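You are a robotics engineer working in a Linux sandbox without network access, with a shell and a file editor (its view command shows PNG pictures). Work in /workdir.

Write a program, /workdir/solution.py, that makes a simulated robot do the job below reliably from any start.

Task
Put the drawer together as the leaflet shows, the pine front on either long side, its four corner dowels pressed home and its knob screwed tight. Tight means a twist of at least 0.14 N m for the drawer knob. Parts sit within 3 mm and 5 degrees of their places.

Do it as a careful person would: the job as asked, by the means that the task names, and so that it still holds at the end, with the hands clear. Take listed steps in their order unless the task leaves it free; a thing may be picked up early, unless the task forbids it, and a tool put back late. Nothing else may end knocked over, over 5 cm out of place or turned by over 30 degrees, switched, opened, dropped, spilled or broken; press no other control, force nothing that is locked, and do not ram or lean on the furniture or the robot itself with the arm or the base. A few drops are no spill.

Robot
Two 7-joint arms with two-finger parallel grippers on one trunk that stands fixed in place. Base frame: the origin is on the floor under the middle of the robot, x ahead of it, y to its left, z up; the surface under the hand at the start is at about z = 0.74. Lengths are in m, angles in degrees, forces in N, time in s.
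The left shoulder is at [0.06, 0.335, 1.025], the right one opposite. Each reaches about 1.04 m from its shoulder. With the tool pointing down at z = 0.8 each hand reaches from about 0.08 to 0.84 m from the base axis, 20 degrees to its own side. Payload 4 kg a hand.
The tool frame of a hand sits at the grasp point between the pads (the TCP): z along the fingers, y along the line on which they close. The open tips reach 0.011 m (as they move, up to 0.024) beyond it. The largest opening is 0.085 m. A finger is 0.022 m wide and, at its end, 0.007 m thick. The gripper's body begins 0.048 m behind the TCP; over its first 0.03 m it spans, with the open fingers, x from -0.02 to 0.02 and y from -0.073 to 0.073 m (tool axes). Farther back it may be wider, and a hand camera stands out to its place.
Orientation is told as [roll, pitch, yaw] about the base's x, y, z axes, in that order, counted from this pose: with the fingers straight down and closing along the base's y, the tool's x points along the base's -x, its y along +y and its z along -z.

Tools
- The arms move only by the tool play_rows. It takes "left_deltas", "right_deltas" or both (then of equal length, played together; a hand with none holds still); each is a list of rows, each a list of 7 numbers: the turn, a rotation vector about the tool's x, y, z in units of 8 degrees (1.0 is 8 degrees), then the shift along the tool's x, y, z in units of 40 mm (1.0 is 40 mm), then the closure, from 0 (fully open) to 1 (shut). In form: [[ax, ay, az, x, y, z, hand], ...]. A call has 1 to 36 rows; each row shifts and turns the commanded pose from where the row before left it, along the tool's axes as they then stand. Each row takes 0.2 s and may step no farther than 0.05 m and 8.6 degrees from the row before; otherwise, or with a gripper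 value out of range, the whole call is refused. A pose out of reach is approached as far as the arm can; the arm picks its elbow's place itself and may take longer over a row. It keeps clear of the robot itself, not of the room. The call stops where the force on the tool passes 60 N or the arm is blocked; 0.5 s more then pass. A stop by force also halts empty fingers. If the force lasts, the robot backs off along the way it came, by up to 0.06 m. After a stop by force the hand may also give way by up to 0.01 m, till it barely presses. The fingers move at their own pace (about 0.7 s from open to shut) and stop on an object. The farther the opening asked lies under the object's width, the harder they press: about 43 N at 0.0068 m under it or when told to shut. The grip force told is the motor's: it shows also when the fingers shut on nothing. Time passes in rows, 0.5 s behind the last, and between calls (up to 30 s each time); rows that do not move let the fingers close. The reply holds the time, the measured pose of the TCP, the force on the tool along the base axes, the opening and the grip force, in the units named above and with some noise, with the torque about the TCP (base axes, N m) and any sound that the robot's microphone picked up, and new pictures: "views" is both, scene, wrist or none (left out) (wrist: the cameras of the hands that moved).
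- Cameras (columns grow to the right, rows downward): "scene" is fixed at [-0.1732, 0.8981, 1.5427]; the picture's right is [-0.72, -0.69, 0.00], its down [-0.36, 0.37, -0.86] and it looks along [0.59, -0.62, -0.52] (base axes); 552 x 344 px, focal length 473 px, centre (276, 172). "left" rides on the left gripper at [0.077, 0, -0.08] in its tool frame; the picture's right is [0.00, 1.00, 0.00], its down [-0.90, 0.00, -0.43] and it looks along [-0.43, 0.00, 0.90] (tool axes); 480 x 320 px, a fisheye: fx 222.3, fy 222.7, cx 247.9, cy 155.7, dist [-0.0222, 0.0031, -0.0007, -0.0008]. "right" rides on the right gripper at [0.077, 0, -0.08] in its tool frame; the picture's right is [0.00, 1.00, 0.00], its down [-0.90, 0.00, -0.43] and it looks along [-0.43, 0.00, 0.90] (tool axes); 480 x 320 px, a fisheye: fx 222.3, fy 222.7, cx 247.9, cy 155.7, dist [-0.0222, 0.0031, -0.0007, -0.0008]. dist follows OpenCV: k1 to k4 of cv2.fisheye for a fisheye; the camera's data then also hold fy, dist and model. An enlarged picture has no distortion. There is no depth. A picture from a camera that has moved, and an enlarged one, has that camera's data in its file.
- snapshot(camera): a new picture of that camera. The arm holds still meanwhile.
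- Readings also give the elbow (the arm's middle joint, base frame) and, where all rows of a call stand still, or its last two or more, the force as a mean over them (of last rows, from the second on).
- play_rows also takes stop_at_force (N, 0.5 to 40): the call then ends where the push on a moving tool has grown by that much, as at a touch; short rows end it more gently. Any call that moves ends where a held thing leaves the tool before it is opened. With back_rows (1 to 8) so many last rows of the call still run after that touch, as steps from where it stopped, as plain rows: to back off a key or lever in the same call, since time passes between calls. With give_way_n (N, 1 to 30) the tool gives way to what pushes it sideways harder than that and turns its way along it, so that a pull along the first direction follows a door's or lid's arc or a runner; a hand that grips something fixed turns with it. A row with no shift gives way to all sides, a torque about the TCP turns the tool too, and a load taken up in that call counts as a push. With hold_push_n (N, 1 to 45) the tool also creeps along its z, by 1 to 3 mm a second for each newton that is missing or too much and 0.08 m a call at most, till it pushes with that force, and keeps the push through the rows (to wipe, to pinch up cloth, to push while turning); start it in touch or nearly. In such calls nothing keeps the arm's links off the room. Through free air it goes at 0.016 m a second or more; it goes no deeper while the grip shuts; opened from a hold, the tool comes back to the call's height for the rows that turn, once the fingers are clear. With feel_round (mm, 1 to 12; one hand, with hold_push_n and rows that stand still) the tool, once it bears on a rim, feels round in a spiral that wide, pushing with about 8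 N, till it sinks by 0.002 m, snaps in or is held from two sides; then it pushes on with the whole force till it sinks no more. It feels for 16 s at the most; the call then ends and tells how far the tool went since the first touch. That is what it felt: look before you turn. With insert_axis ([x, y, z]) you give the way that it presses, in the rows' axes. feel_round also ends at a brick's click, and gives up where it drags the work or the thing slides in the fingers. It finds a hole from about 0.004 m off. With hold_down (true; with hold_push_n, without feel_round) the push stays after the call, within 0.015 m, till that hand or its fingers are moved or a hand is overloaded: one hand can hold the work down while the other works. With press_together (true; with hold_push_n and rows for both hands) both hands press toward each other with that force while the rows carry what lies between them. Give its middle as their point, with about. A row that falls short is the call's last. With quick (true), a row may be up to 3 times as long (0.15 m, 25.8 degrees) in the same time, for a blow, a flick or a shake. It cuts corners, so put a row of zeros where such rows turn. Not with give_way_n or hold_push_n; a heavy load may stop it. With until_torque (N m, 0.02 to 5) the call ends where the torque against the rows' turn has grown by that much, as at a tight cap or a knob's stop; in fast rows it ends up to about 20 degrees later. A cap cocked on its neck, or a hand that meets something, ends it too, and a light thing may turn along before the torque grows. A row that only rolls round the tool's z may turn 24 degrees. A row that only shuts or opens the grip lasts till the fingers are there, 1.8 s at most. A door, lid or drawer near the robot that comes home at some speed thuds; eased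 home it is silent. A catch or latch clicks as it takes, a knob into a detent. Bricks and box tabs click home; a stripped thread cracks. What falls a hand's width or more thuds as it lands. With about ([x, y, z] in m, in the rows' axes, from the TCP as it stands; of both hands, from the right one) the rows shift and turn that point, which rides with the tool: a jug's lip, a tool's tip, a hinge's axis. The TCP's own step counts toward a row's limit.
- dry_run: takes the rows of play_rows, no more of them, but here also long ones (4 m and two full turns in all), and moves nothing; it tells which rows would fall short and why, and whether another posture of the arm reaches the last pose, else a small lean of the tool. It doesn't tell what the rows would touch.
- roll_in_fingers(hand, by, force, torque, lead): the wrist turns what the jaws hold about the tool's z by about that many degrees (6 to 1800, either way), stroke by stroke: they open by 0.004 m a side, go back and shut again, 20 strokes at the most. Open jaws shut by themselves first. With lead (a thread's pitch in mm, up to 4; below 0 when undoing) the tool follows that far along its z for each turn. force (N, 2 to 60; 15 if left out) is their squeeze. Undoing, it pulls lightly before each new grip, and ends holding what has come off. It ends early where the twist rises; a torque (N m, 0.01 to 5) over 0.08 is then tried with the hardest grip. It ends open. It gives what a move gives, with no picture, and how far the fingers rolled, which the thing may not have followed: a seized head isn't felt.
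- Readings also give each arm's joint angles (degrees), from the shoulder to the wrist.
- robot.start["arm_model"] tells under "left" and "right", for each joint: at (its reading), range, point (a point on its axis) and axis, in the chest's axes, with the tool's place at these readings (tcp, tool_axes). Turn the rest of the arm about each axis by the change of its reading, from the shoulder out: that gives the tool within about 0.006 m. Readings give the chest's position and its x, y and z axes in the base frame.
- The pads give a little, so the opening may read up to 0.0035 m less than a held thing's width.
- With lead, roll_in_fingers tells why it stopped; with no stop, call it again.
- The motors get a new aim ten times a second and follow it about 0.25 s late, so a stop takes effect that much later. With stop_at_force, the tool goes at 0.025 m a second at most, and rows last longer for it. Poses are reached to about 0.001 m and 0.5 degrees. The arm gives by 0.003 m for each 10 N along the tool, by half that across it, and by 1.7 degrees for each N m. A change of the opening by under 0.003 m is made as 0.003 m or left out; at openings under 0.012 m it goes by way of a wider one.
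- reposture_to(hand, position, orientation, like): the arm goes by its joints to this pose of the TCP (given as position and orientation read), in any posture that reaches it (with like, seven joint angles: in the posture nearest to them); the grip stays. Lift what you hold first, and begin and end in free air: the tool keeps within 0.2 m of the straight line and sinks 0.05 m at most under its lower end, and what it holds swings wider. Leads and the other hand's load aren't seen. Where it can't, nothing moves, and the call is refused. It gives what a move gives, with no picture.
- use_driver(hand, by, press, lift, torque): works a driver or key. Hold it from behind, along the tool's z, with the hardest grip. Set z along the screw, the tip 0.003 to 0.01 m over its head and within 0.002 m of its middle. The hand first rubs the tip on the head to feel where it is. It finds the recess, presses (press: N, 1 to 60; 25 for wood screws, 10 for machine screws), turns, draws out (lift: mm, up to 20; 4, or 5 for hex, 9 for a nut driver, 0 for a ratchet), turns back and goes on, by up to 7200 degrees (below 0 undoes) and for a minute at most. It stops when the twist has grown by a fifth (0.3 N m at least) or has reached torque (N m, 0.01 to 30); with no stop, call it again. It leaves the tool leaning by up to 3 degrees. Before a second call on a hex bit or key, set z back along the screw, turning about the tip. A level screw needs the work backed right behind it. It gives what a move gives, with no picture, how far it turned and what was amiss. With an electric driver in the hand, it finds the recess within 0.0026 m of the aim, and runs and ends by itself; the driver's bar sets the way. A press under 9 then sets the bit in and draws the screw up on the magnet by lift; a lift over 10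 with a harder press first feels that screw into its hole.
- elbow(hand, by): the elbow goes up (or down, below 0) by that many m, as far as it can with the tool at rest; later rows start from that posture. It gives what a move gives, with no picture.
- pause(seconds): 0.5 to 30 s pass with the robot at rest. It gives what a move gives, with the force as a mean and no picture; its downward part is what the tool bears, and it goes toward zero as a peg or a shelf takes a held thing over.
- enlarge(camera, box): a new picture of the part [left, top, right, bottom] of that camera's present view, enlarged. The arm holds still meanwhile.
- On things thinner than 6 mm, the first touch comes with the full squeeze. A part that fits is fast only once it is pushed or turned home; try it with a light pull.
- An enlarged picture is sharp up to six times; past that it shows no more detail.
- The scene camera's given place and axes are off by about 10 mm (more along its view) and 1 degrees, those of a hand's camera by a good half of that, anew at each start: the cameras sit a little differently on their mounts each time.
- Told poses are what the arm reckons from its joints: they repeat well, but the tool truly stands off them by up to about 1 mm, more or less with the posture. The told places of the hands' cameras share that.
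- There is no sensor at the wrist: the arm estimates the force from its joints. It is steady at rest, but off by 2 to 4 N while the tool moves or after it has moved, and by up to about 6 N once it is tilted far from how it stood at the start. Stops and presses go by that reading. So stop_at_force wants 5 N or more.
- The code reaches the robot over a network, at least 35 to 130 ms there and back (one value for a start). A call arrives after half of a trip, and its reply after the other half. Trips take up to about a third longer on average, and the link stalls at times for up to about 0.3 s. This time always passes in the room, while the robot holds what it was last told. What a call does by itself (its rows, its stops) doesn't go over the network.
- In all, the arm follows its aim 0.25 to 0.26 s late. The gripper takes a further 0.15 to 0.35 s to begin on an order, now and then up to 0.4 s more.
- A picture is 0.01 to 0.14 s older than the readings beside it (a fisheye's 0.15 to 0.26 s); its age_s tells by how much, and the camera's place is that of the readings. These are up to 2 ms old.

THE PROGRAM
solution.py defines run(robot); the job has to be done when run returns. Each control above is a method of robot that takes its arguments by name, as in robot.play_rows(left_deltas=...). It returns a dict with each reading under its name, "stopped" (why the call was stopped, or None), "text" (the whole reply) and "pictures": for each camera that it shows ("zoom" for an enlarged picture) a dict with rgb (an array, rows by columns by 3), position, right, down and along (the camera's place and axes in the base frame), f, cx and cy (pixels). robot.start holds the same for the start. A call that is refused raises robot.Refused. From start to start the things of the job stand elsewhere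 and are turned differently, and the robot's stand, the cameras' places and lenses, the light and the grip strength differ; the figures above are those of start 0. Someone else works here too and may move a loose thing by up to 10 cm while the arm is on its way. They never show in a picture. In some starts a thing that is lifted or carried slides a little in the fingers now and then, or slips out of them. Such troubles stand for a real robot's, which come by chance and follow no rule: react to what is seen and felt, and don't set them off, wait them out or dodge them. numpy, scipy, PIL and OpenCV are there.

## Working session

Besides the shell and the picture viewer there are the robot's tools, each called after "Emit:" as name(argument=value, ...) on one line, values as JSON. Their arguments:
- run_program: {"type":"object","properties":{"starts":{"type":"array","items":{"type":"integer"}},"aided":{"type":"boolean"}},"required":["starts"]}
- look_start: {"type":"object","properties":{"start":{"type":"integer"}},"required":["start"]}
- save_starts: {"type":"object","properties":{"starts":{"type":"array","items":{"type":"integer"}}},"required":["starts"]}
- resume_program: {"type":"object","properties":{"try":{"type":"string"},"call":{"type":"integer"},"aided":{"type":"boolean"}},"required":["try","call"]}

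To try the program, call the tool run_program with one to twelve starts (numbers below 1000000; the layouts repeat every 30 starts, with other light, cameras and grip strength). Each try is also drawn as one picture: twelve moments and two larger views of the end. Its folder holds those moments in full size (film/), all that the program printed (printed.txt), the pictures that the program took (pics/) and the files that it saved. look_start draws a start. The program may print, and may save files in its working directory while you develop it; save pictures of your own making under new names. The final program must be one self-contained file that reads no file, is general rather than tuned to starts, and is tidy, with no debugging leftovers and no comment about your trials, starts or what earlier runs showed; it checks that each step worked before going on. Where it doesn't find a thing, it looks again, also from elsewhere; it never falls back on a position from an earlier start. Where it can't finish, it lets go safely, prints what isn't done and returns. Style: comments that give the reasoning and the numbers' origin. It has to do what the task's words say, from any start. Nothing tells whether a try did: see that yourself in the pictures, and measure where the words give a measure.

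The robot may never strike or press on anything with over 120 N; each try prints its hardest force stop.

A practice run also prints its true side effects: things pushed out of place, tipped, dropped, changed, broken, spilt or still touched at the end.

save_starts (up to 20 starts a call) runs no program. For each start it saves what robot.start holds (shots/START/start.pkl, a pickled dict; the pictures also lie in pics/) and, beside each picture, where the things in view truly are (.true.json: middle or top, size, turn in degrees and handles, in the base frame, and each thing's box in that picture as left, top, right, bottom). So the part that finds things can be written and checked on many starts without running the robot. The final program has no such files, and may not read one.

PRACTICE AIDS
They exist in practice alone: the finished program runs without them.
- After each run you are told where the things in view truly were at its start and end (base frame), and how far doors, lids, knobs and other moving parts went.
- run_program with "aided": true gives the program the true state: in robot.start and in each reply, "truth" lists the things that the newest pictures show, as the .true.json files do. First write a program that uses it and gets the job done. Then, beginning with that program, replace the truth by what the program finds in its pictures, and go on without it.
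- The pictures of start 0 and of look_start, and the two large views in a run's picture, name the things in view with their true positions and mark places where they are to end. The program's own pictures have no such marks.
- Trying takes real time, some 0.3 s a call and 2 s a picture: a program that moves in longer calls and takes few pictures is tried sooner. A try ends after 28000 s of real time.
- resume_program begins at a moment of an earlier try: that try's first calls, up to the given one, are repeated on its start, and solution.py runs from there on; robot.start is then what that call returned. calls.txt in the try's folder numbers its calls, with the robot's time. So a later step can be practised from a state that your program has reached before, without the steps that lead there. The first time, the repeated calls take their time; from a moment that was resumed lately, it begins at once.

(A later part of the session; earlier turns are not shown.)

```bash
cd /workdir && cat src/f_search.py
```

```text
# ---------------------------------------------------------------- seeking a part whose place is not known

FLIPS = np.array([np.eye(4), turn("x", 180), turn("y", 180), turn("z", 180)])      # these leave a box as it is


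def pick_apart(order, features, count):
    """The first `count` of `order` whose features differ by more than 1 from all those taken before."""
    taken = []
    while len(order) and len(taken) < count:
        taken.append(order[0])
        order = order[norm(features[order] - features[order[0]], axis=1) > 1]
    return np.array(taken, int)


class Sketch:
    """The straight edges of a picture that no known thing accounts for."""
    BINS = 12       # of direction

    def __init__(self, view, known):
        self.view = view
        logs = np.log(cv2.GaussianBlur(view.image, None, 0.8) + 25)
        layers = (logs.mean(2) - 3.2) * 104, (logs[..., 0] - logs[..., 2]) * 170 + 100       # brightness and warmth
        found = [cv2.createLineSegmentDetector().detect(layer.clip(0, 255).astype(np.uint8))[0] for layer in layers]
        segments = np.vstack([np.zeros((0, 2, 2))] + [lines.reshape(-1, 2, 2) + 0.5 for lines in found if lines is not None])
        segments = segments[norm(segments[:, 1] - segments[:, 0], axis=1) > 8]
        edges = Edges(view, known, [])
        self.known = self.nearness(edges.middle[:, None] + edges.along[:, None] * [[-0.6], [0.6]], 2.0)
        samples, along = np.linspace(segments[:, 0], segments[:, 1], 7), segments[:, 1] - segments[:, 0]
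        rays = self.rays(samples[3])
        self.segments = segments[(self.read(self.known, samples, along).mean(0) < 0.5) & (cast(view.hands, view.eye, rays)[1] < 0)]
        self.fresh = self.nearness(self.segments, 2.5)

    def direction(self, along):
        return np.round(np.arctan2(along[..., 1], along[..., 0]) * self.BINS / np.pi).astype(int) % self.BINS

    def nearness(self, segments, tolerance):
        """For each direction a map: 1 on the segments that run about that way, falling off over `tolerance` pixels."""
        maps = np.ones((self.BINS, *self.view.image.shape[:2]), np.uint8)
        for (a, b), direction in zip((segments * 16 - 8).astype(int).tolist(), self.direction(segments[:, 1] - segments[:, 0])):
            for k in (-1, 0, 1):
                cv2.line(maps[(direction + k) % self.BINS], a, b, 0, shift=4)
        return np.exp(-0.5 * (np.array([cv2.distanceTransform(m, cv2.DIST_L2, 3) for m in maps]).clip(0, 50) / tolerance) ** 2)

    def read(self, maps, pixels, along):
        u, v = np.moveaxis(np.clip(pixels, 0, np.array(maps.shape[:0:-1]) - 1).astype(int), -1, 0)
        return maps[self.direction(along), v, u] * self.view.shows(pixels)

    def rays(self, pixels):
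        lens = self.view.picture
        flat = (pixels - [lens["cx"], lens["cy"]]) / lens["f"]
        return unit(np.concatenate([flat, np.ones_like(flat[..., :1])], -1)) @ self.view.camera[:3, :3].T

    def support(self, points, directions):
        pixels = self.view.project(points)
        return self.read(self.fresh, pixels, self.view.project(points + 0.002 * directions) - pixels)


def lines_in_space(sketches, ground):
    """Stretches of line over the table on which the unexplained edges of two or more pictures agree."""
    found = [np.zeros((0, 2, 3))]
    for a, b in itertools.permutations(sketches, 2):
        rays, others = a.rays(a.segments), b.rays(b.segments)
        own, planes = (unit(np.cross(r[:, 0], r[:, 1])) for r in (rays, others))
        reach = (planes @ (b.view.eye - a.view.eye))[:, None] / (np.einsum("nek,mk->nme", rays, planes) + 1e-9)
        ends = (a.view.eye + reach[..., None] * rays[:, None])[(reach > 0.1).all(2) & (reach < 0.7).all(2) & (abs(own @ planes.T) < 0.985)]
        height = ends[..., 2] - ground.table
        found.append(ends[(height > -0.004).all(1) & (height < 0.13).all(1) & (abs(norm(ends[:, 1] - ends[:, 0], axis=1) - 0.13) < 0.11)])
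    ends = np.vstack(found)
    ends = ends[ground.height(ends.mean(1), 3) < ends[..., 2].mean(1) + 0.004]
    along = ends[:, 1] - ends[:, 0]
    support = np.sort([sketch.support(np.linspace(ends[:, 0], ends[:, 1], 9), unit(along)).mean(0) for sketch in sketches], axis=0)
    score = support[:-1].sum(0) ** 2 * norm(along, axis=1) ** 0.7
    return ends[pick_apart(np.argsort(-score), np.c_[ends.mean(1), abs(along) / 2] / 0.004, 50)]


def framed(points, x_axes, rolls):
    """Poses at `points` with these x axes, rolled about them by `rolls` radians."""
    level = unit(np.cross([0.001, 0.002, 1], x_axes))
    y_axes = level * np.cos(rolls)[:, None] + np.cross(x_axes, level) * np.sin(rolls)[:, None]
    poses = np.tile(np.eye(4), (len(points), 1, 1))
    poses[:, :3] = np.stack([x_axes, y_axes, np.cross(x_axes, y_axes), points], -1)
    return poses


def guesses_by_edges(shape, sketches, ground):
    """Lays the long edges of `shape` on lines in space at random, then breeds the poses that match best."""
    random, count = np.random.default_rng(0), 120000
    lines = lines_in_space(sketches, ground)
    if not len(lines):
        return []
    lines = lines[(random.random(count) ** 1.5 * len(lines)).astype(int)]
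    poses = framed(lines.mean(1), unit(lines[:, 1] - lines[:, 0]) * random.choice([-1, 1], (count, 1)), random.uniform(0, 2 * np.pi, count))
    spots = shape.bounds[1] * random.choice([-1, 1], (count, 3))
    spots[:, 0] = random.uniform(-1, 1, count) * np.maximum(shape.bounds[1, 0] - norm(lines[:, 1] - lines[:, 0], axis=1) / 2, 0.004)
    poses[:, :3, 3] -= np.einsum("nij,nj->ni", poses[:, :3, :3], spots)

    lengths = norm(shape.lines[:, 1] - shape.lines[:, 0], axis=1)
    which = np.repeat(np.arange(len(lengths)), np.round(np.sqrt(lengths / (6 * MM)) * (lengths > 5 * MM)).astype(int))
    along = shape.lines[which, 1] - shape.lines[which, 0]
    part = (np.arange(len(which)) - np.searchsorted(which, which) + 0.5) / np.bincount(which)[which]
    points, faces, weight = shape.lines[which, 0] + along * part[:, None], shape.corners[which], np.sqrt(lengths[which])

    def rate(batch):
        places, directions, score = carry_all(batch, points), unit(along) @ batch[:, :3, :3].transpose(0, 2, 1), 0
        for sketch in sketches:
            eyes = np.einsum("ni,nij->nj", sketch.view.eye - batch[:, :3, 3], batch[:, :3, :3])
            facing = (np.einsum("nj,pfj->npf", eyes, faces) > np.einsum("pj,pfj->pf", points, faces)).any(2)
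            score = score + (sketch.support(places, directions) * facing) @ weight
        return score

    corners = skin(shape.bounds[None], 1.0)
    for size, kept in ((1.0, 400), (0.7, 200), (0.5, 120), (0.3, 60), (0.0, 14)):
        poses = poses[carry_all(poses, corners)[..., 2].min(1) > ground.table - 0.005]
        poses = poses[:60000][ground.bears(poses[:60000], points[::3], 0.008)][:30000]
        if not len(poses):
            return []
        scores = np.concatenate([rate(poses[first:first + 2000]) for first in range(0, len(poses), 2000)])
        features = np.c_[poses[:, :3, 3] / 0.005, poses[:, :3, 0] / 0.05, poses[:, :3, 1] / 0.2]
        poses = poses[pick_apart(np.argsort(-scores)[:4000], features, kept)]
        if size:
            steps = np.tile(np.eye(4), (len(poses), 20, 1, 1))
            noise = random.normal(size=(len(poses), 16, 6)) * size
            steps[:, 4:, :3, :3] = Rotation.from_rotvec((noise[..., 3:] * [0.1, 0.015, 0.015]).reshape(-1, 3)).as_matrix().reshape(-1, 16, 3, 3)
            steps[:, 4:, :3, 3], steps[:, :4] = noise[..., :3] * [4 * MM, 1.2 * MM, 1.2 * MM], FLIPS
            poses = (poses[:, None] @ steps).reshape(-1, 4, 4)
    return list(poses)


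def looked_at(views, ground):
    """The place on the table that the views are aimed at."""
    middle = np.mean([view.eye + view.camera[:3, 2] * (ground.table + 0.04 - view.eye[2]) / view.camera[2, 2] for view in views], 0)
    return np.r_[middle[:2], ground.table]


def guesses_by_flanks(sketches, ground):
    """Dowels that lie flat between two unexplained edges. In the trough, which is of the same wood, nothing else gives them away."""
    random, count = np.random.default_rng(0), 200000
    middles = looked_at([sketch.view for sketch in sketches], ground) + random.uniform(-0.2, 0.2, (count, 3))
    middles[:, 2] = ground.height(middles) + 3 * MM
    axes = circle(1, 0, 360)[random.integers(180, size=count)]
    points, score = middles + np.array([-0.016, 0, 0.016])[:, None, None] * axes, 0
    for sketch in sketches:
        aside = 3 * MM * unit(np.cross(axes, middles - sketch.view.eye))
        score = score + np.prod([0.2 + sketch.support(points + sign * aside, axes).mean(0) for sign in (-1, 1)], 0)
    best = pick_apart(np.argsort(-score)[:5000], np.c_[middles / 0.02, abs(axes) / 0.5], 6)
    return list(framed(middles[best], axes[best], np.zeros(len(best))) @ turn("y", 90))


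def colour_layer(shape, view, known):
    """A view that shows how yellow things are (for the knob), or how much redder than what lies round them (for a dowel)."""
    red, green, blue = np.moveaxis(np.log(cv2.GaussianBlur(view.image, None, 1.5) + 12), -1, 0)
    if shape is KNOB:
        layer = green - blue - 0.7 * (red - green)
        layer -= np.median(layer)
    else:
        layer = (red - green - 0.4 * (green - blue)) * 200 + 100
        width = int(view.picture["f"] * 0.036) * 2 + 1      # three dowels, from 0.25 m
        layer = (layer - cv2.medianBlur(layer.clip(0, 255).astype(np.uint8), width)) / 40
    for thing in known:
        for block in np.r_[thing.shape.boxes, thing.shape.pegs] if thing.shape.stuff == shape.stuff else []:
            if np.ptp(block[:, 2]) > 5 * MM:        # all but the trough's floor
                outline = view.project(carry(thing.pose, skin(block[None] + [[-MM], [MM]], 1.0)))
                cv2.fillConvexPoly(layer, cv2.convexHull(outline.clip(-3000, 3000).astype(np.int32)), 0.0)
    view = copy(view)
    view.image = np.dstack([np.clip(layer, -0.5, 0.5)] * 3)       # so that no single view decides
    return view


def in_walls(points, known):
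    """Which points lie in a wall or its grooves. These are as dark and as wide as a dowel."""
    walls = [thing for thing in known if thing.shape in (SIDE, BACK, FRONT)]
    return sum((inside(wall.shape.bounds[None], carry(inv(wall.pose), points), MM) for wall in walls), np.zeros(np.shape(points)[:-1])) > 0


def guesses_by_colour(shape, views, known, ground):
    """Finds the places in space that have the colour of the knob, or of a dowel, in all views."""
    layers = [colour_layer(shape, view, known) for view in views]

    def colour(points):
        """The mean over the views but the worst, in which the thing may be hidden."""
        pixels = [view.project(points) for view in layers]
        seen = np.sort([view.sample(p)[..., 0] * view.shows(p) for view, p in zip(layers, pixels)], axis=0)
        return (seen[len(views) > 2:].mean(0) + 0.3 * seen[0]) * ~in_walls(points, known)

    grid = np.mgrid[-0.2:0.2:0.003, -0.2:0.2:0.003, 0.003:0.1:0.003].reshape(3, -1).T + looked_at(views, ground)
    grid = grid[(grid[:, 2] > ground.height(grid, 3)) & (grid[:, 2] < ground.height(grid, 2) + 0.025)]
    grid = grid[:len(grid) // 100 * 100].reshape(-1, 100, 3)
    scores, grid = colour(grid).ravel(), grid.reshape(-1, 3)
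    peaks = grid[pick_apart(np.argsort(-scores)[:6000], grid / 0.025, 4 if shape is KNOB else 16)]
    if shape is DOWEL:
        random, count = np.random.default_rng(0), 6000 * len(peaks)
        axes = unit(random.normal(size=(count, 3)) * np.c_[np.ones((count, 2)), random.choice([0, 1], count)])       # half of them level
        middles = np.repeat(peaks, 6000, 0) + axes * random.uniform(-0.02, 0.02, (count, 1)) + random.normal(size=(count, 3)) * 2 * MM
        poses = framed(middles, axes, np.zeros(count)) @ turn("y", 90)
        rated = np.concatenate([colour(carry_all(some, np.linspace([0, 0, -0.02], [0, 0, 0.02], 11))).mean(1) for some in np.split(poses, len(peaks))])
        return list(poses[pick_apart(np.argsort(-rated)[:20000], np.c_[middles / 0.02, abs(axes) / 0.5], 14)])
    # The knob stands on either end, or lies with its axis 70 degrees from upright.
    tilts, found = [(0, 0), (0, 180), *itertools.product(range(0, 360, 30), [70]), *itertools.product(range(0, 360, 60), (35, 110))], []
    for peak in peaks:
        near = grid[(norm(grid - peak, axis=1) < 0.02) & (scores > 0.8 * scores[norm(grid - peak, axis=1) < 0.02].max())].mean(0)
        poses = np.array([shift(*near) @ turn("z", azimuth) @ turn("y", tilt) @ up(-2 * MM) for azimuth, tilt in tilts])
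        poses[:, 2, 3] -= np.clip(ground.gap(poses, shape.points), -8 * MM, 8 * MM)
        found += list(poses)
    return found


def search(part, views, known, ground, hints=()):
    """The pose of `part` that best explains what the views show beyond the known things, and the share of its edges seen.
    `hints` are slots and holes, where it may stand although that is inside the ground."""
    shape, sketches = part.shape, [Sketch(view, known) for view in views]

    def explained(pose):
        seen = expected = 0.0
        for sketch in sketches:
            edges = Edges(sketch.view, [part.at(pose)], known)
            weight = edges.weight * (1 - sketch.read(sketch.known, edges.middle, edges.along))
            seen, expected = seen + edges.shown() @ weight, expected + weight.sum()
        return seen / (expected + 1e-9), expected

    def judged(pose, doubt):
        pose = fit([part.at(pose)], known, views, pose, doubt, 20) @ pose
        share, expected = explained(pose)
        if not any(norm((inv(hint) @ pose)[:2, 3]) < 3 * MM and abs(hint[:3, 2] @ pose[:3, 2]) > 0.98 for hint in hints):
            if not ground.bears(pose[None], shape.points, 0.004)[0] or in_walls(pose[:3, 3], known):
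                return 0.0, 0.0, pose
        if shape is DOWEL and share > 0.4:      # the shadow along an edge looks like one, but goes on beyond its ends
            share -= max(0, np.mean([explained(pose @ up(z))[0] for z in (-0.03, 0.03)]) - 0.35)
        return expected * (share - 0.5), share, pose

    if isinstance(shape, Turned):
        guesses = [*hints, *guesses_by_colour(shape, views, known, ground), *(guesses_by_flanks(sketches, ground) if shape is DOWEL else [])]
        results, flips = [judged(pose, [3, 3, 3, 10, 10, 0.01]) for pose in guesses], FLIPS[:1]
    else:
        results, flips = [judged(pose, [3, 1.5, 1.5, 4, 1, 1]) for pose in [*hints, *guesses_by_edges(shape, sketches, ground)]], FLIPS
    if not results:
        return None, 0.0
    best = max(results, key=lambda result: result[0])[2]
    score, share, pose = max(results + [judged(best @ flip, [4, 1, 1, 2, 0.5, 0.5]) for flip in flips], key=lambda result: result[0])
    return pose, share * (score > 3 or share < 0.6)


def wrong_way_round(part, others, views):
    """Whether a panel's grooves and notches are clearly elsewhere than they are believed to be."""
    if isinstance(part.shape, Turned):
        return False
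    scores = [expected * (share - 0.5) for expected, share in (evidence([part.at(part.pose @ flip)], others, views) for flip in FLIPS)]
    return max(scores) > scores[0] + 4
```

```bash
cd /workdir && cat src/g_scene.py
```

```text
# ---------------------------------------------------------------- what is where

class Mishap(Exception):
    """A step did not go as planned; the robot looks again and tries anew."""


class Part(Thing):
    """`seat`: its pose in the drawer. Heights over the seat, along its z: `entry`, where it can first
    touch the drawer, and `release`, where the fingers let go. `slot`: its place on the board, where it is sought first."""

    def __init__(self, name, shape, seat, entry, release, slot):
        super().__init__(name, shape, None)
        self.seat, self.entry, self.release, self.slot = seat, entry * MM, release * MM, slot
        self.lost = self.seated = self.jammed = False
        self.refusals = 0


def kit():
    """The parts in the leaflet's order. The front goes on the robot's side, where its knob can be turned."""
    return [Part("right side", SIDE, place(0, -109, 24), 10, 0, place(135, 267, 18)),
            Part("left side", SIDE, place(0, 109, 24, 180), 10, 0, place(135, 315, 18, 180)),
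            Part("back", BACK, place(64, 0, 24, 90), 24, 0, place(55, -240, 18)),
            Part("front", FRONT, place(-64, 0, 24, -90), 24, 0, place(55, -310, 9) @ turn("x", -90)),
            *[Part(f"dowel {n + 1}", DOWEL, place(64 * sx, 109 * sy, 28), 41.5, 19, place(125 + 25 * sx, 193 + 19 * sy, 16.5))
              for n, (sx, sy) in enumerate(SIGNS[2:] + SIGNS[:2])],
            *[Part(f"long divider {n + 1}", LONG, place(x, 0, 22, 90), 48, 0, place(55, y, 16)) for n, (x, y) in enumerate(((30, -160), (-30, -198)))],
            *[Part(f"short divider {n + 1}", SHORT, place(0, y, 22), 48, 0, place(-30, 201 + 38 * n, 16)) for n, y in enumerate((-76, -26, 26, 76))],
            Part("trough", TROUGH, place(0, 0, 37, 90), 16, 6, place(150, 0, 0, 90)),
            Part("knob", KNOB, place(-82, 0, 24) @ turn("y", -90), 11, 4.8, place(-70, 160, 3))]


# A picture for the calibration: the tool's pose as read, the camera's nominal place on it, and points with their pixels.
Sighting = namedtuple("Sighting", "view tool lens marks pixels")
HELD_DOWN_BY = {SIDE: (BACK, FRONT), BACK: (DOWEL,), FRONT: (DOWEL,), LONG: (SHORT,), SHORT: (TROUGH,), TROUGH: ()}


def corners_of(thing, margin=0.0):
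    return carry(thing.pose, skin(thing.shape.bounds[None] + [[-margin], [margin]], 1.0))


def levelled(pose, height):
    return shift(*pose[:2, 3], height) @ turn("z", heading(pose[:3, 0]))


def toward(azimuth, elevation):
    return (turn("z", azimuth) @ turn("y", -elevation))[:3, 0]


class Scene:
    """Keeps track of the things on the table, and moves the hands round them."""

    def __init__(self, robot):
        readings = dict(robot.start)
        self.hands = [Hand(robot, readings, name) for name in ("left", "right")]
        self.lenses = {hand: View(robot.start["pictures"][hand.name], hand, []) for hand in self.hands}
        self.parts = kit()
        self.bottom, self.board, self.racks = Thing("bottom", BOTTOM, None), Thing("board", BOARD, None), Thing("racks", RACKS, None)
        self.loads = {}     # hand: (part, its pose in the tool's frame)

    def other(self, hand):
        return self.hands[hand is self.hands[0]]

    def things(self, *left_out):
        for hand, (part, held) in self.loads.items():
            part.pose = hand.pose @ held
        return [thing for thing in [self.board, self.racks, self.bottom] + [part for part in self.parts if not part.lost] if thing not in left_out]

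    def ground(self, *left_out):
        return Ground(self.things(*left_out, *[part for part, _ in self.loads.values()]), self.board.pose)

    def drawer(self):
        return [self.bottom] + [part for part in self.parts if part.seated and isinstance(part.shape, Blocks)]

    # ---- moving

    def rest_pose(self, hand):
        return aiming([0.36, 0.42 * hand.side, 1.0], 0)

    def course(self, hand, goal, ground, width=0.0):
        """The height at which the hand and its load clear all that lies on the way to `goal`, and whether the other hand is in that way."""
        points, berth, other = hull_at(max(width, hand.width)).points, 0.03, self.other(hand)
        if hand in self.loads:
            part, held = self.loads[hand]
            points, berth = np.r_[points, carry(held, part.shape.points[::3])], 0.016
        route = np.array([hand.aim, *hand.route(hand.aim, goal)])
        height = (route[:, 2, 3] + berth - ground.gap(route, points, 2)).max()
        path = [up(max(0, height - pose[2, 3])) @ pose for pose in route[1:]] + [goal]
        return height, any(clash(other.aim, other.width, pose, points, 0.035) or arms_meet(hand, pose, other, other.aim) for pose in path)

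    def travel(self, hand, goal, width=None, yielding=True, ground=None):
        """Takes the hand over everything in the way to `goal`; the other hand steps aside if need be."""
        ground, other = ground or self.ground(), self.other(hand)
        for attempt in range(3):
            height, blocked = self.course(hand, goal, ground, width or 0.0)
            if blocked and yielding:
                self.park(other, ground)
            if width is not None and ground.gap(hand.aim, hull_at(width).points, 1) < 0:       # no room to open here
                hand.go(up(max(0, height - hand.aim[2, 3])) @ hand.aim)
            start = up(max(0, height - hand.aim[2, 3])) @ hand.aim
            stopped = hand.travel(goal, height, width=width, rest=2)
            if stopped:     # with a joint at its end, the way back is the only sure one
                self.check(hand, SHORT_OF not in stopped and stopped)
                hand.travel(start, height)
            hand.raise_elbow()
            if not stopped and (attempt == 2 or not hand.wound):
                return
            if stopped and "other arm" in stopped:
                other.raise_elbow()
                if yielding:
                    self.park(other, ground)
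            elif attempt < 2:
                self.unwind(hand)
        hand.failures.append(goal)
        raise Mishap(f"the {hand.name} arm cannot get there")

    def arrives(self, hand, vantage, ground=None):
        """Whether the open hand got to a place to look from; one of those less does no harm."""
        try:
            self.travel(hand, vantage, OPENING, ground=ground)
        except Mishap:
            return False
        return True

    def park(self, hand, ground=None):
        self.travel(hand, self.rest_pose(hand), yielding=False, ground=ground)

    def unwind(self, hand):
        """Takes up the usual posture again. On the way the tool may stray by 0.2 m and sink by 0.05 m, so that is done at the place of rest."""
        rest = self.rest_pose(hand)
        hand.travel(rest, max(rest[2, 3], hand.aim[2, 3] + 0.03))
        try:
            if hand.aim[2, 3] > rest[2, 3] - 0.04:
                hand.reposture(rest)
        except hand.robot.Refused as refusal:
            log("REFUSED", refusal)

    @staticmethod
    def check(hand, stopped):
        if stopped:
            raise Mishap(f"the {hand.name} hand was stopped: {stopped}")

    # ---- looking

    def look(self, hand, points=None):
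        """A picture by the hand's camera, enlarged round `points` (six times at most)."""
        if points is None:
            return View(hand.call("snapshot", camera=hand.name)["pictures"][hand.name], hand, self.hands)
        lens = self.lenses[hand].through(hand.pose @ hand.mount @ CAMERA)
        size = np.array(lens.image.shape[1::-1])
        pixels = np.clip(lens.project(points), 0, size)
        half = np.clip(np.ptp(pixels, axis=0).max() / 2 + 4, 40, size[1] / 2)
        middle = np.clip((pixels.min(0) + pixels.max(0)) / 2, half, size - half)
        frame = [int(corner) for corner in np.r_[middle - half, middle + half]]
        return View(hand.call("enlarge", camera=hand.name, box=frame)["pictures"]["zoom"], hand, self.hands)

    def find_bottom(self):
        """The bottom is the one light rectangle of its size on dark ground. Sought in a wide picture,
        redrawn as from straight above at 2 mm a pixel, on a table that is about 0.74 m high."""
        xs, ys, level = np.arange(0.25, 1.0, 0.002), np.arange(-0.55, 0.55, 0.002), 0.764
        points = np.stack(np.meshgrid(xs, ys, [level], indexing="ij"), -1)[:, :, 0]
        unknown = Ground([], shift(0.7, 0, level + 0.1))       # till the kit has been seen, it is taken to stand 0.1 m high everywhere
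        for hand, x, y in zip(self.hands[::-1] * 2, (0.47, 0.47, 0.55, 0.55), (-0.05, 0.05, -0.25, 0.25)):
            for mover, goal in ((self.other(hand), self.rest_pose(self.other(hand))), (hand, aiming([x, y, 1.03], 0, 25))):
                self.travel(mover, goal, OPENING, ground=unknown)
            view = self.look(hand)
            pixels = view.project(points)
            red, _, blue = np.moveaxis(view.sample(pixels), -1, 0)
            woody = (np.log(np.maximum(red - 0.5 * blue, 25)) - np.log(25)) * view.shows(pixels)
            matches, yaws = [], np.arange(-45, 46, 2)
            for yaw in yaws:
                x, y = np.tensordot(turn("z", -yaw)[:2, :2], np.mgrid[-75:76, -75:76] * 2, 1)
                rim = np.maximum(abs(x) - 70, abs(y) - 115)
                inner, outer = rim < -2, (rim > 2) & (rim < 14)
                matches.append(cv2.filter2D(woody, -1, inner / inner.sum() - outer / outer.sum()))
            yaws, places, found = yaws[np.argmax(matches, 0)].ravel(), points.reshape(-1, 3), []
            for peak in pick_apart(np.argsort(-np.max(matches, 0).ravel()), places / 0.08, 5):
                guess = Thing("bottom", BOTTOM, shift(*places[peak]) @ turn("z", yaws[peak]))
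                pose = fit([guess], [], [view], guess.pose, [4, 4, 3, 0.3, 0.3, 1.5]) @ guess.pose
                expected, share = evidence([guess.at(pose)], [], [view])
                found.append((share * (expected > 40), pose))
            share, pose = max(found, key=lambda result: result[0])
            if share > 0.55:
                return levelled(pose, level)
        raise Mishap("the drawer's bottom is not to be seen")

    def views_round_bottom(self, corners):
        for hand in self.hands[::-1]:
            for twist, tilt, distance in ((0, 12, 0.27), (70, 5, 0.24), (50, 45, 0.23), (0, 48, 0.25), (-50, 45, 0.23), (-70, 5, 0.24), (0, -5, 0.21)):
                pose = aiming([0, 0, 0], heading(self.bottom.middle - hand.shoulder) + twist, tilt) @ CAMERA @ turn("x", 8)
                pose[:3, 3] = self.bottom.middle - distance * pose[:3, 2]
                pose = pose @ turn("x", -8) @ inv(CAMERA)
                if strain(hand, pose) < 6 and self.arrives(hand, pose):
                    yield self.look(hand, carry(self.bottom.pose, corners * 1.2))

    def sighting(self, thing, others, view, marks, nudges, doubt):
        """A list with the pixels at which a view shows `marks` of the board's frame, going by the edges of `thing`; empty if these do not show."""
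        poses = [fit([thing.at(guess)], others, [view], guess @ shift(*marks.mean(0)), [doubt] * 3 + [doubt / 7.5] * 2 + [doubt / 5], 60) @ guess
                 for guess in nudges @ thing.pose]
        (expected, share), pose = max(((evidence([thing.at(pose)], others, [view]), pose) for pose in poses), key=lambda result: result[0][1])
        hand = self.hands[view.name == "right"]
        sighting = Sighting(view, shift(*-hand.bias) @ view.tool, inv(view.tool @ hand.mount) @ view.camera, marks, view.project(carry(pose, marks)))
        return [sighting] * bool(share > 0.62 and expected > 40)

    def calibrate(self):
        """The cameras sit some millimetres off on their mounts, and the arms disagree by one or two.
        Both follow from views of the bottom with the hands turned and tilted in different ways."""
        corners = skin(BOTTOM.bounds[None] * [1, 1, 0], 1.0)
        # Two cameras that are not yet calibrated may disagree by 25 mm, which is more than one fit bridges.
        nudges = np.array([shift(x, y) for x, y in itertools.product((-0.016, 0, 0.016), repeat=2)])
        sightings = [found for view in self.views_round_bottom(corners) for found in self.sighting(self.bottom, [], view, corners, nudges, 6)]
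        if min(sum(found.view.name == hand.name for found in sightings) for hand in self.hands) < 3:
            raise Mishap("the cameras could not be calibrated")
        self.adjust(sightings)
        # Cameras that are turned about the vertical pass for a turned bottom; the racks at the board's ends tell the two apart.
        for middle in np.array([[55, -240, 5], [55, 240, 5]]) * MM:
            for view in self.views_round(carry(self.board.pose, middle), 0.15):
                sightings += self.sighting(self.racks, self.things(self.racks), view, middle + corners * 0.7, np.eye(4)[None], 2.5)
        self.adjust(sightings)

    def adjust(self, sightings):
        """Sets the cameras' mounts, the arms' disagreement and the board's pose so that all sightings agree."""
        def unpack(x):      # millimetres and degrees
            left, right, board = (shift(*x[k:k + 3] * MM) @ spin(x[k + 3:k + 6]) for k in (0, 6, 12))
            mounts = {"left": about(CAMERA[:3, 3], left), "right": about(CAMERA[:3, 3], right)}
            return mounts, self.board.pose @ board, {"left": x[18:] * MM, "right": -x[18:] * MM}

        def misfit(x):
            mounts, board, biases = unpack(x)
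            errors = [view.through(shift(*biases[view.name]) @ tool @ mounts[view.name] @ lens).project(carry(board, marks)) - pixels
                      for view, tool, lens, marks, pixels in sightings]
            return np.r_[np.ravel(errors) / 0.7, x / np.array(([6] * 3 + [1] * 3) * 2 + [20, 20, 10, 0.1, 0.1, 3] + [1.5] * 3)]

        rough = least_squares(misfit, np.zeros(21), loss="soft_l1").x
        mounts, pose, biases = unpack(least_squares(misfit, rough, loss="cauchy", f_scale=1.5).x)       # this shuts a false sighting out
        for hand in self.hands:
            hand.mount, hand.bias, hand.aim = mounts[hand.name], biases[hand.name], shift(*biases[hand.name] - hand.bias) @ hand.aim
        self.lay_out(levelled(pose, pose[2, 3]))

    def lay_out(self, pose):
        """Expects the kit on a board at `pose`; the surveys then check each part."""
        self.board.pose = self.racks.pose = self.bottom.pose = pose
        for part in self.parts:
            part.pose = pose @ part.slot

    def register(self, views, anchors, doubt):
        """Corrects each view's camera by things whose places are known. That takes out what the arms
        misreckon in that posture: `doubt` mm, and a sixth as many degrees."""
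        others = self.things(*anchors)
        return [view.through(inv(fit(anchors, others, [view], view.camera, [doubt] * 3 + [doubt / 6] * 3, 20)) @ view.camera) for view in views]

    def follow(self, anchors, riders, views, frame, doubt):
        """Moves `riders` if the views show `anchors` clearly better some millimetres away."""
        others = self.things(*anchors)

        def refit(guess):
            motion = fit([thing.at(guess @ thing.pose) for thing in anchors], others, views, guess @ frame, doubt, 80) @ guess
            pose = motion @ self.bottom.pose
            if doubt[2] > 1 and abs(carry(pose, skin(BOTTOM.bounds[None] * [1, 1, 0], 1.0))[:, 2] - self.board.middle[2]).max() < 3 * MM:
                motion = levelled(pose, self.board.middle[2]) @ inv(self.bottom.pose)       # a stop would raise it by 6 mm
            return evidence([thing.at(motion @ thing.pose) for thing in anchors], others, views)[1], motion

        expected, before = evidence(anchors, others, views)
        after, motion = refit(np.eye(4))
        if after < 0.5 and expected > 100:      # one fit bridges some 5 mm
            found = [refit(shift(x, y)) for x, y in itertools.product((-0.009, 0, 0.009), repeat=2) if x or y]
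            after, motion = max([(after, motion)] + [result for result in found if result[0] > max(0.5, after + 0.15)], key=lambda result: result[0])
        log("  follow", anchors[0].name, dp(motion @ frame, frame), np.round([expected, before * 100, after * 100]))
        if after - before > max(0.06, 15 / (expected + 1)):
            for thing in riders:
                thing.pose = motion @ thing.pose

    def follow_drawer(self, views, frame, doubt):
        self.follow(self.drawer(), [self.bottom] + [part for part in self.parts if part.seated], views, frame, doubt)

    def view_from(self, centre, radius, slants, favoured):
        """A list with an enlarged picture of a region, taken from one of the directions `slants`
        by the hand that gets there best; it is empty if neither does."""
        ground, options = self.ground(), []
        for hand in self.hands if len(slants) else []:
            poses, cost = vantages(hand, centre, centre + max(0.2, 1.9 * radius) * slants, ground)
            cost += norm(poses[:, :3, 3] - hand.aim[:3, 3], axis=1) - 30 * unit((poses @ CAMERA)[:, :3, 3] - centre) @ favoured
            options += [(cost.min(), hand, poses[cost.argmin()])] if len(cost) else []
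        if not options:
            return []
        _, hand, pose = min(options, key=lambda option: option[0])
        if norm((self.other(hand).aim[:3, 3] - centre)[:2]) < radius + 0.08:       # it would hide things
            self.park(self.other(hand))
        region = centre + np.vstack([circle(radius, z, 12) for z in (-0.01, min(radius / 2, 0.045))])
        return [self.look(hand, region)] if self.arrives(hand, pose, ground) else []

    def views_round(self, centre, radius):
        views = []
        for azimuth in (180, 270, 0, 90):
            slants = np.array([toward(azimuth + aside, elevation) for elevation in (50, 60, 70, 80) for aside in (-25, 0, 25)])
            views += self.view_from(centre, radius, slants, toward(azimuth, 55))
        return views

    def survey(self, centre, radius=0.15):
        """Looks at a region from four sides: seeks the lost parts there, and makes sure that the others are where they were."""
        views = self.views_round(centre, radius)
        if len(views) < 2:
            return
        # The board can slide on the table. The drawer can slide between its stops, or ride up on one.
        self.follow([self.racks], [self.board, self.racks] + [part for part in self.parts if not part.seated], views, self.board.pose, [2, 2, 0.01, 0.01, 0.01, 0.6])
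        self.follow_drawer(views, self.bottom.pose, [2, 2, 2, 0.9, 1.2, 0.6])
        views = self.register(views, [thing for thing in self.things(self.board) if isinstance(thing.shape, Blocks)], 0.6)
        near = [part for part in self.parts if not part.lost and not self.fixed(part) and norm((part.middle - centre)[:2]) < radius]
        self.seek([part for part in self.parts if part.lost], views)       # first, since these may lie on the others
        for part in near:
            self.confirm(part, views)
        self.seek([part for part in near if part.lost], views)

    def fixed(self, part):
        """Whether a part is in its seat and cannot have left it."""
        return part.seated and (isinstance(part.shape, Turned) or any(other.seated and other.shape in HELD_DOWN_BY[part.shape] for other in self.parts))

    def seek(self, parts, views):
        for part in parts:
            kin = [other for other in self.parts if other.shape is part.shape]
            hints = [self.board.pose @ other.slot for other in kin] + [self.seat(other) for other in kin if not self.gapes(other, views)]
            pose, share = search(part, views, self.things(), self.ground(), hints)
            if isinstance(part.shape, Turned) and share > 0.35:      # too small to show well in wide pictures
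                slants = np.array([toward(azimuth, elevation) for azimuth in range(0, 360, 20) for elevation in (45, 60, 75)])
                slants = slants[cast(self.things(), pose[:3, 3] + [0, 0, 3 * MM], slants)[1] < 0]
                closer = self.view_from(pose[:3, 3], 0.03, slants, [0, 0, -0.1])
                pose, share = search(part, views + closer, self.things(), self.ground(), [pose, *hints])
            if share > 0.5:
                part.pose, part.lost = pose, False

    def gapes(self, part, views):
        """Whether a dowel's hole is empty. Its rim passes for a dowel's; but it has a third of the brightness of the wood round it, a dowel two thirds."""
        if part.shape is not DOWEL:
            return False
        points, contrasts = carry(self.seat(part), np.r_[circle(1.2, 21.8, 8), circle(4.8, 20, 16)] * MM), []
        for view in views:
            pixels, rays = view.project(points), points - view.eye
            free = view.shows(pixels) & (cast(self.things(part) + view.hands, view.eye, unit(rays))[0] > norm(rays, axis=1) - 2 * MM)
            if free[:9].all() and free.mean() > 0.8:
                logs = np.log(view.sample(pixels[:, None])[:, 0] + 12).mean(1)
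                contrasts.append(np.median(logs[:9]) - np.median(logs[9:][free[9:]]))
        return bool(contrasts) and np.mean(contrasts) < -0.68

    def confirm(self, part, views):
        """Refits a part near where it should be. Parts that are there show 70 to 90 % of their edges."""
        others = self.things(part)
        pose = fit([part], others, views, part.pose, [1.5, 1.5, 1.5, 2, 1, 1], 20) @ part.pose
        (_, before), (expected, share) = (evidence([part.at(guess)], others, views) for guess in (part.pose, pose))
        if expected < 5:
            return
        if max(before, share) < (0.55 if len(views) > 1 and not part.seated else 0.42):
            part.lost, part.seated = True, False
        elif not part.seated or (self.off_seat(part, pose) > 3 * MM and share > before + 0.2):
            part.pose, part.seated = pose, False

    def seat(self, part, height=0.0):
        return self.bottom.pose @ part.seat @ up(height)

    def height(self, part):
        return (inv(self.seat(part)) @ part.pose)[2, 3]

    def off_seat(self, part, pose, height=0.0):
        """How far the part's farthest end is from where it belongs."""
        ends = skin(part.shape.bounds[None] * ([0, 0, 1] if isinstance(part.shape, Turned) else 1), 1.0)
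        return min(norm(carry(pose, ends) - carry(self.seat(part, height) @ twin, ends), axis=1).max() for twin in part.shape.twins)
```

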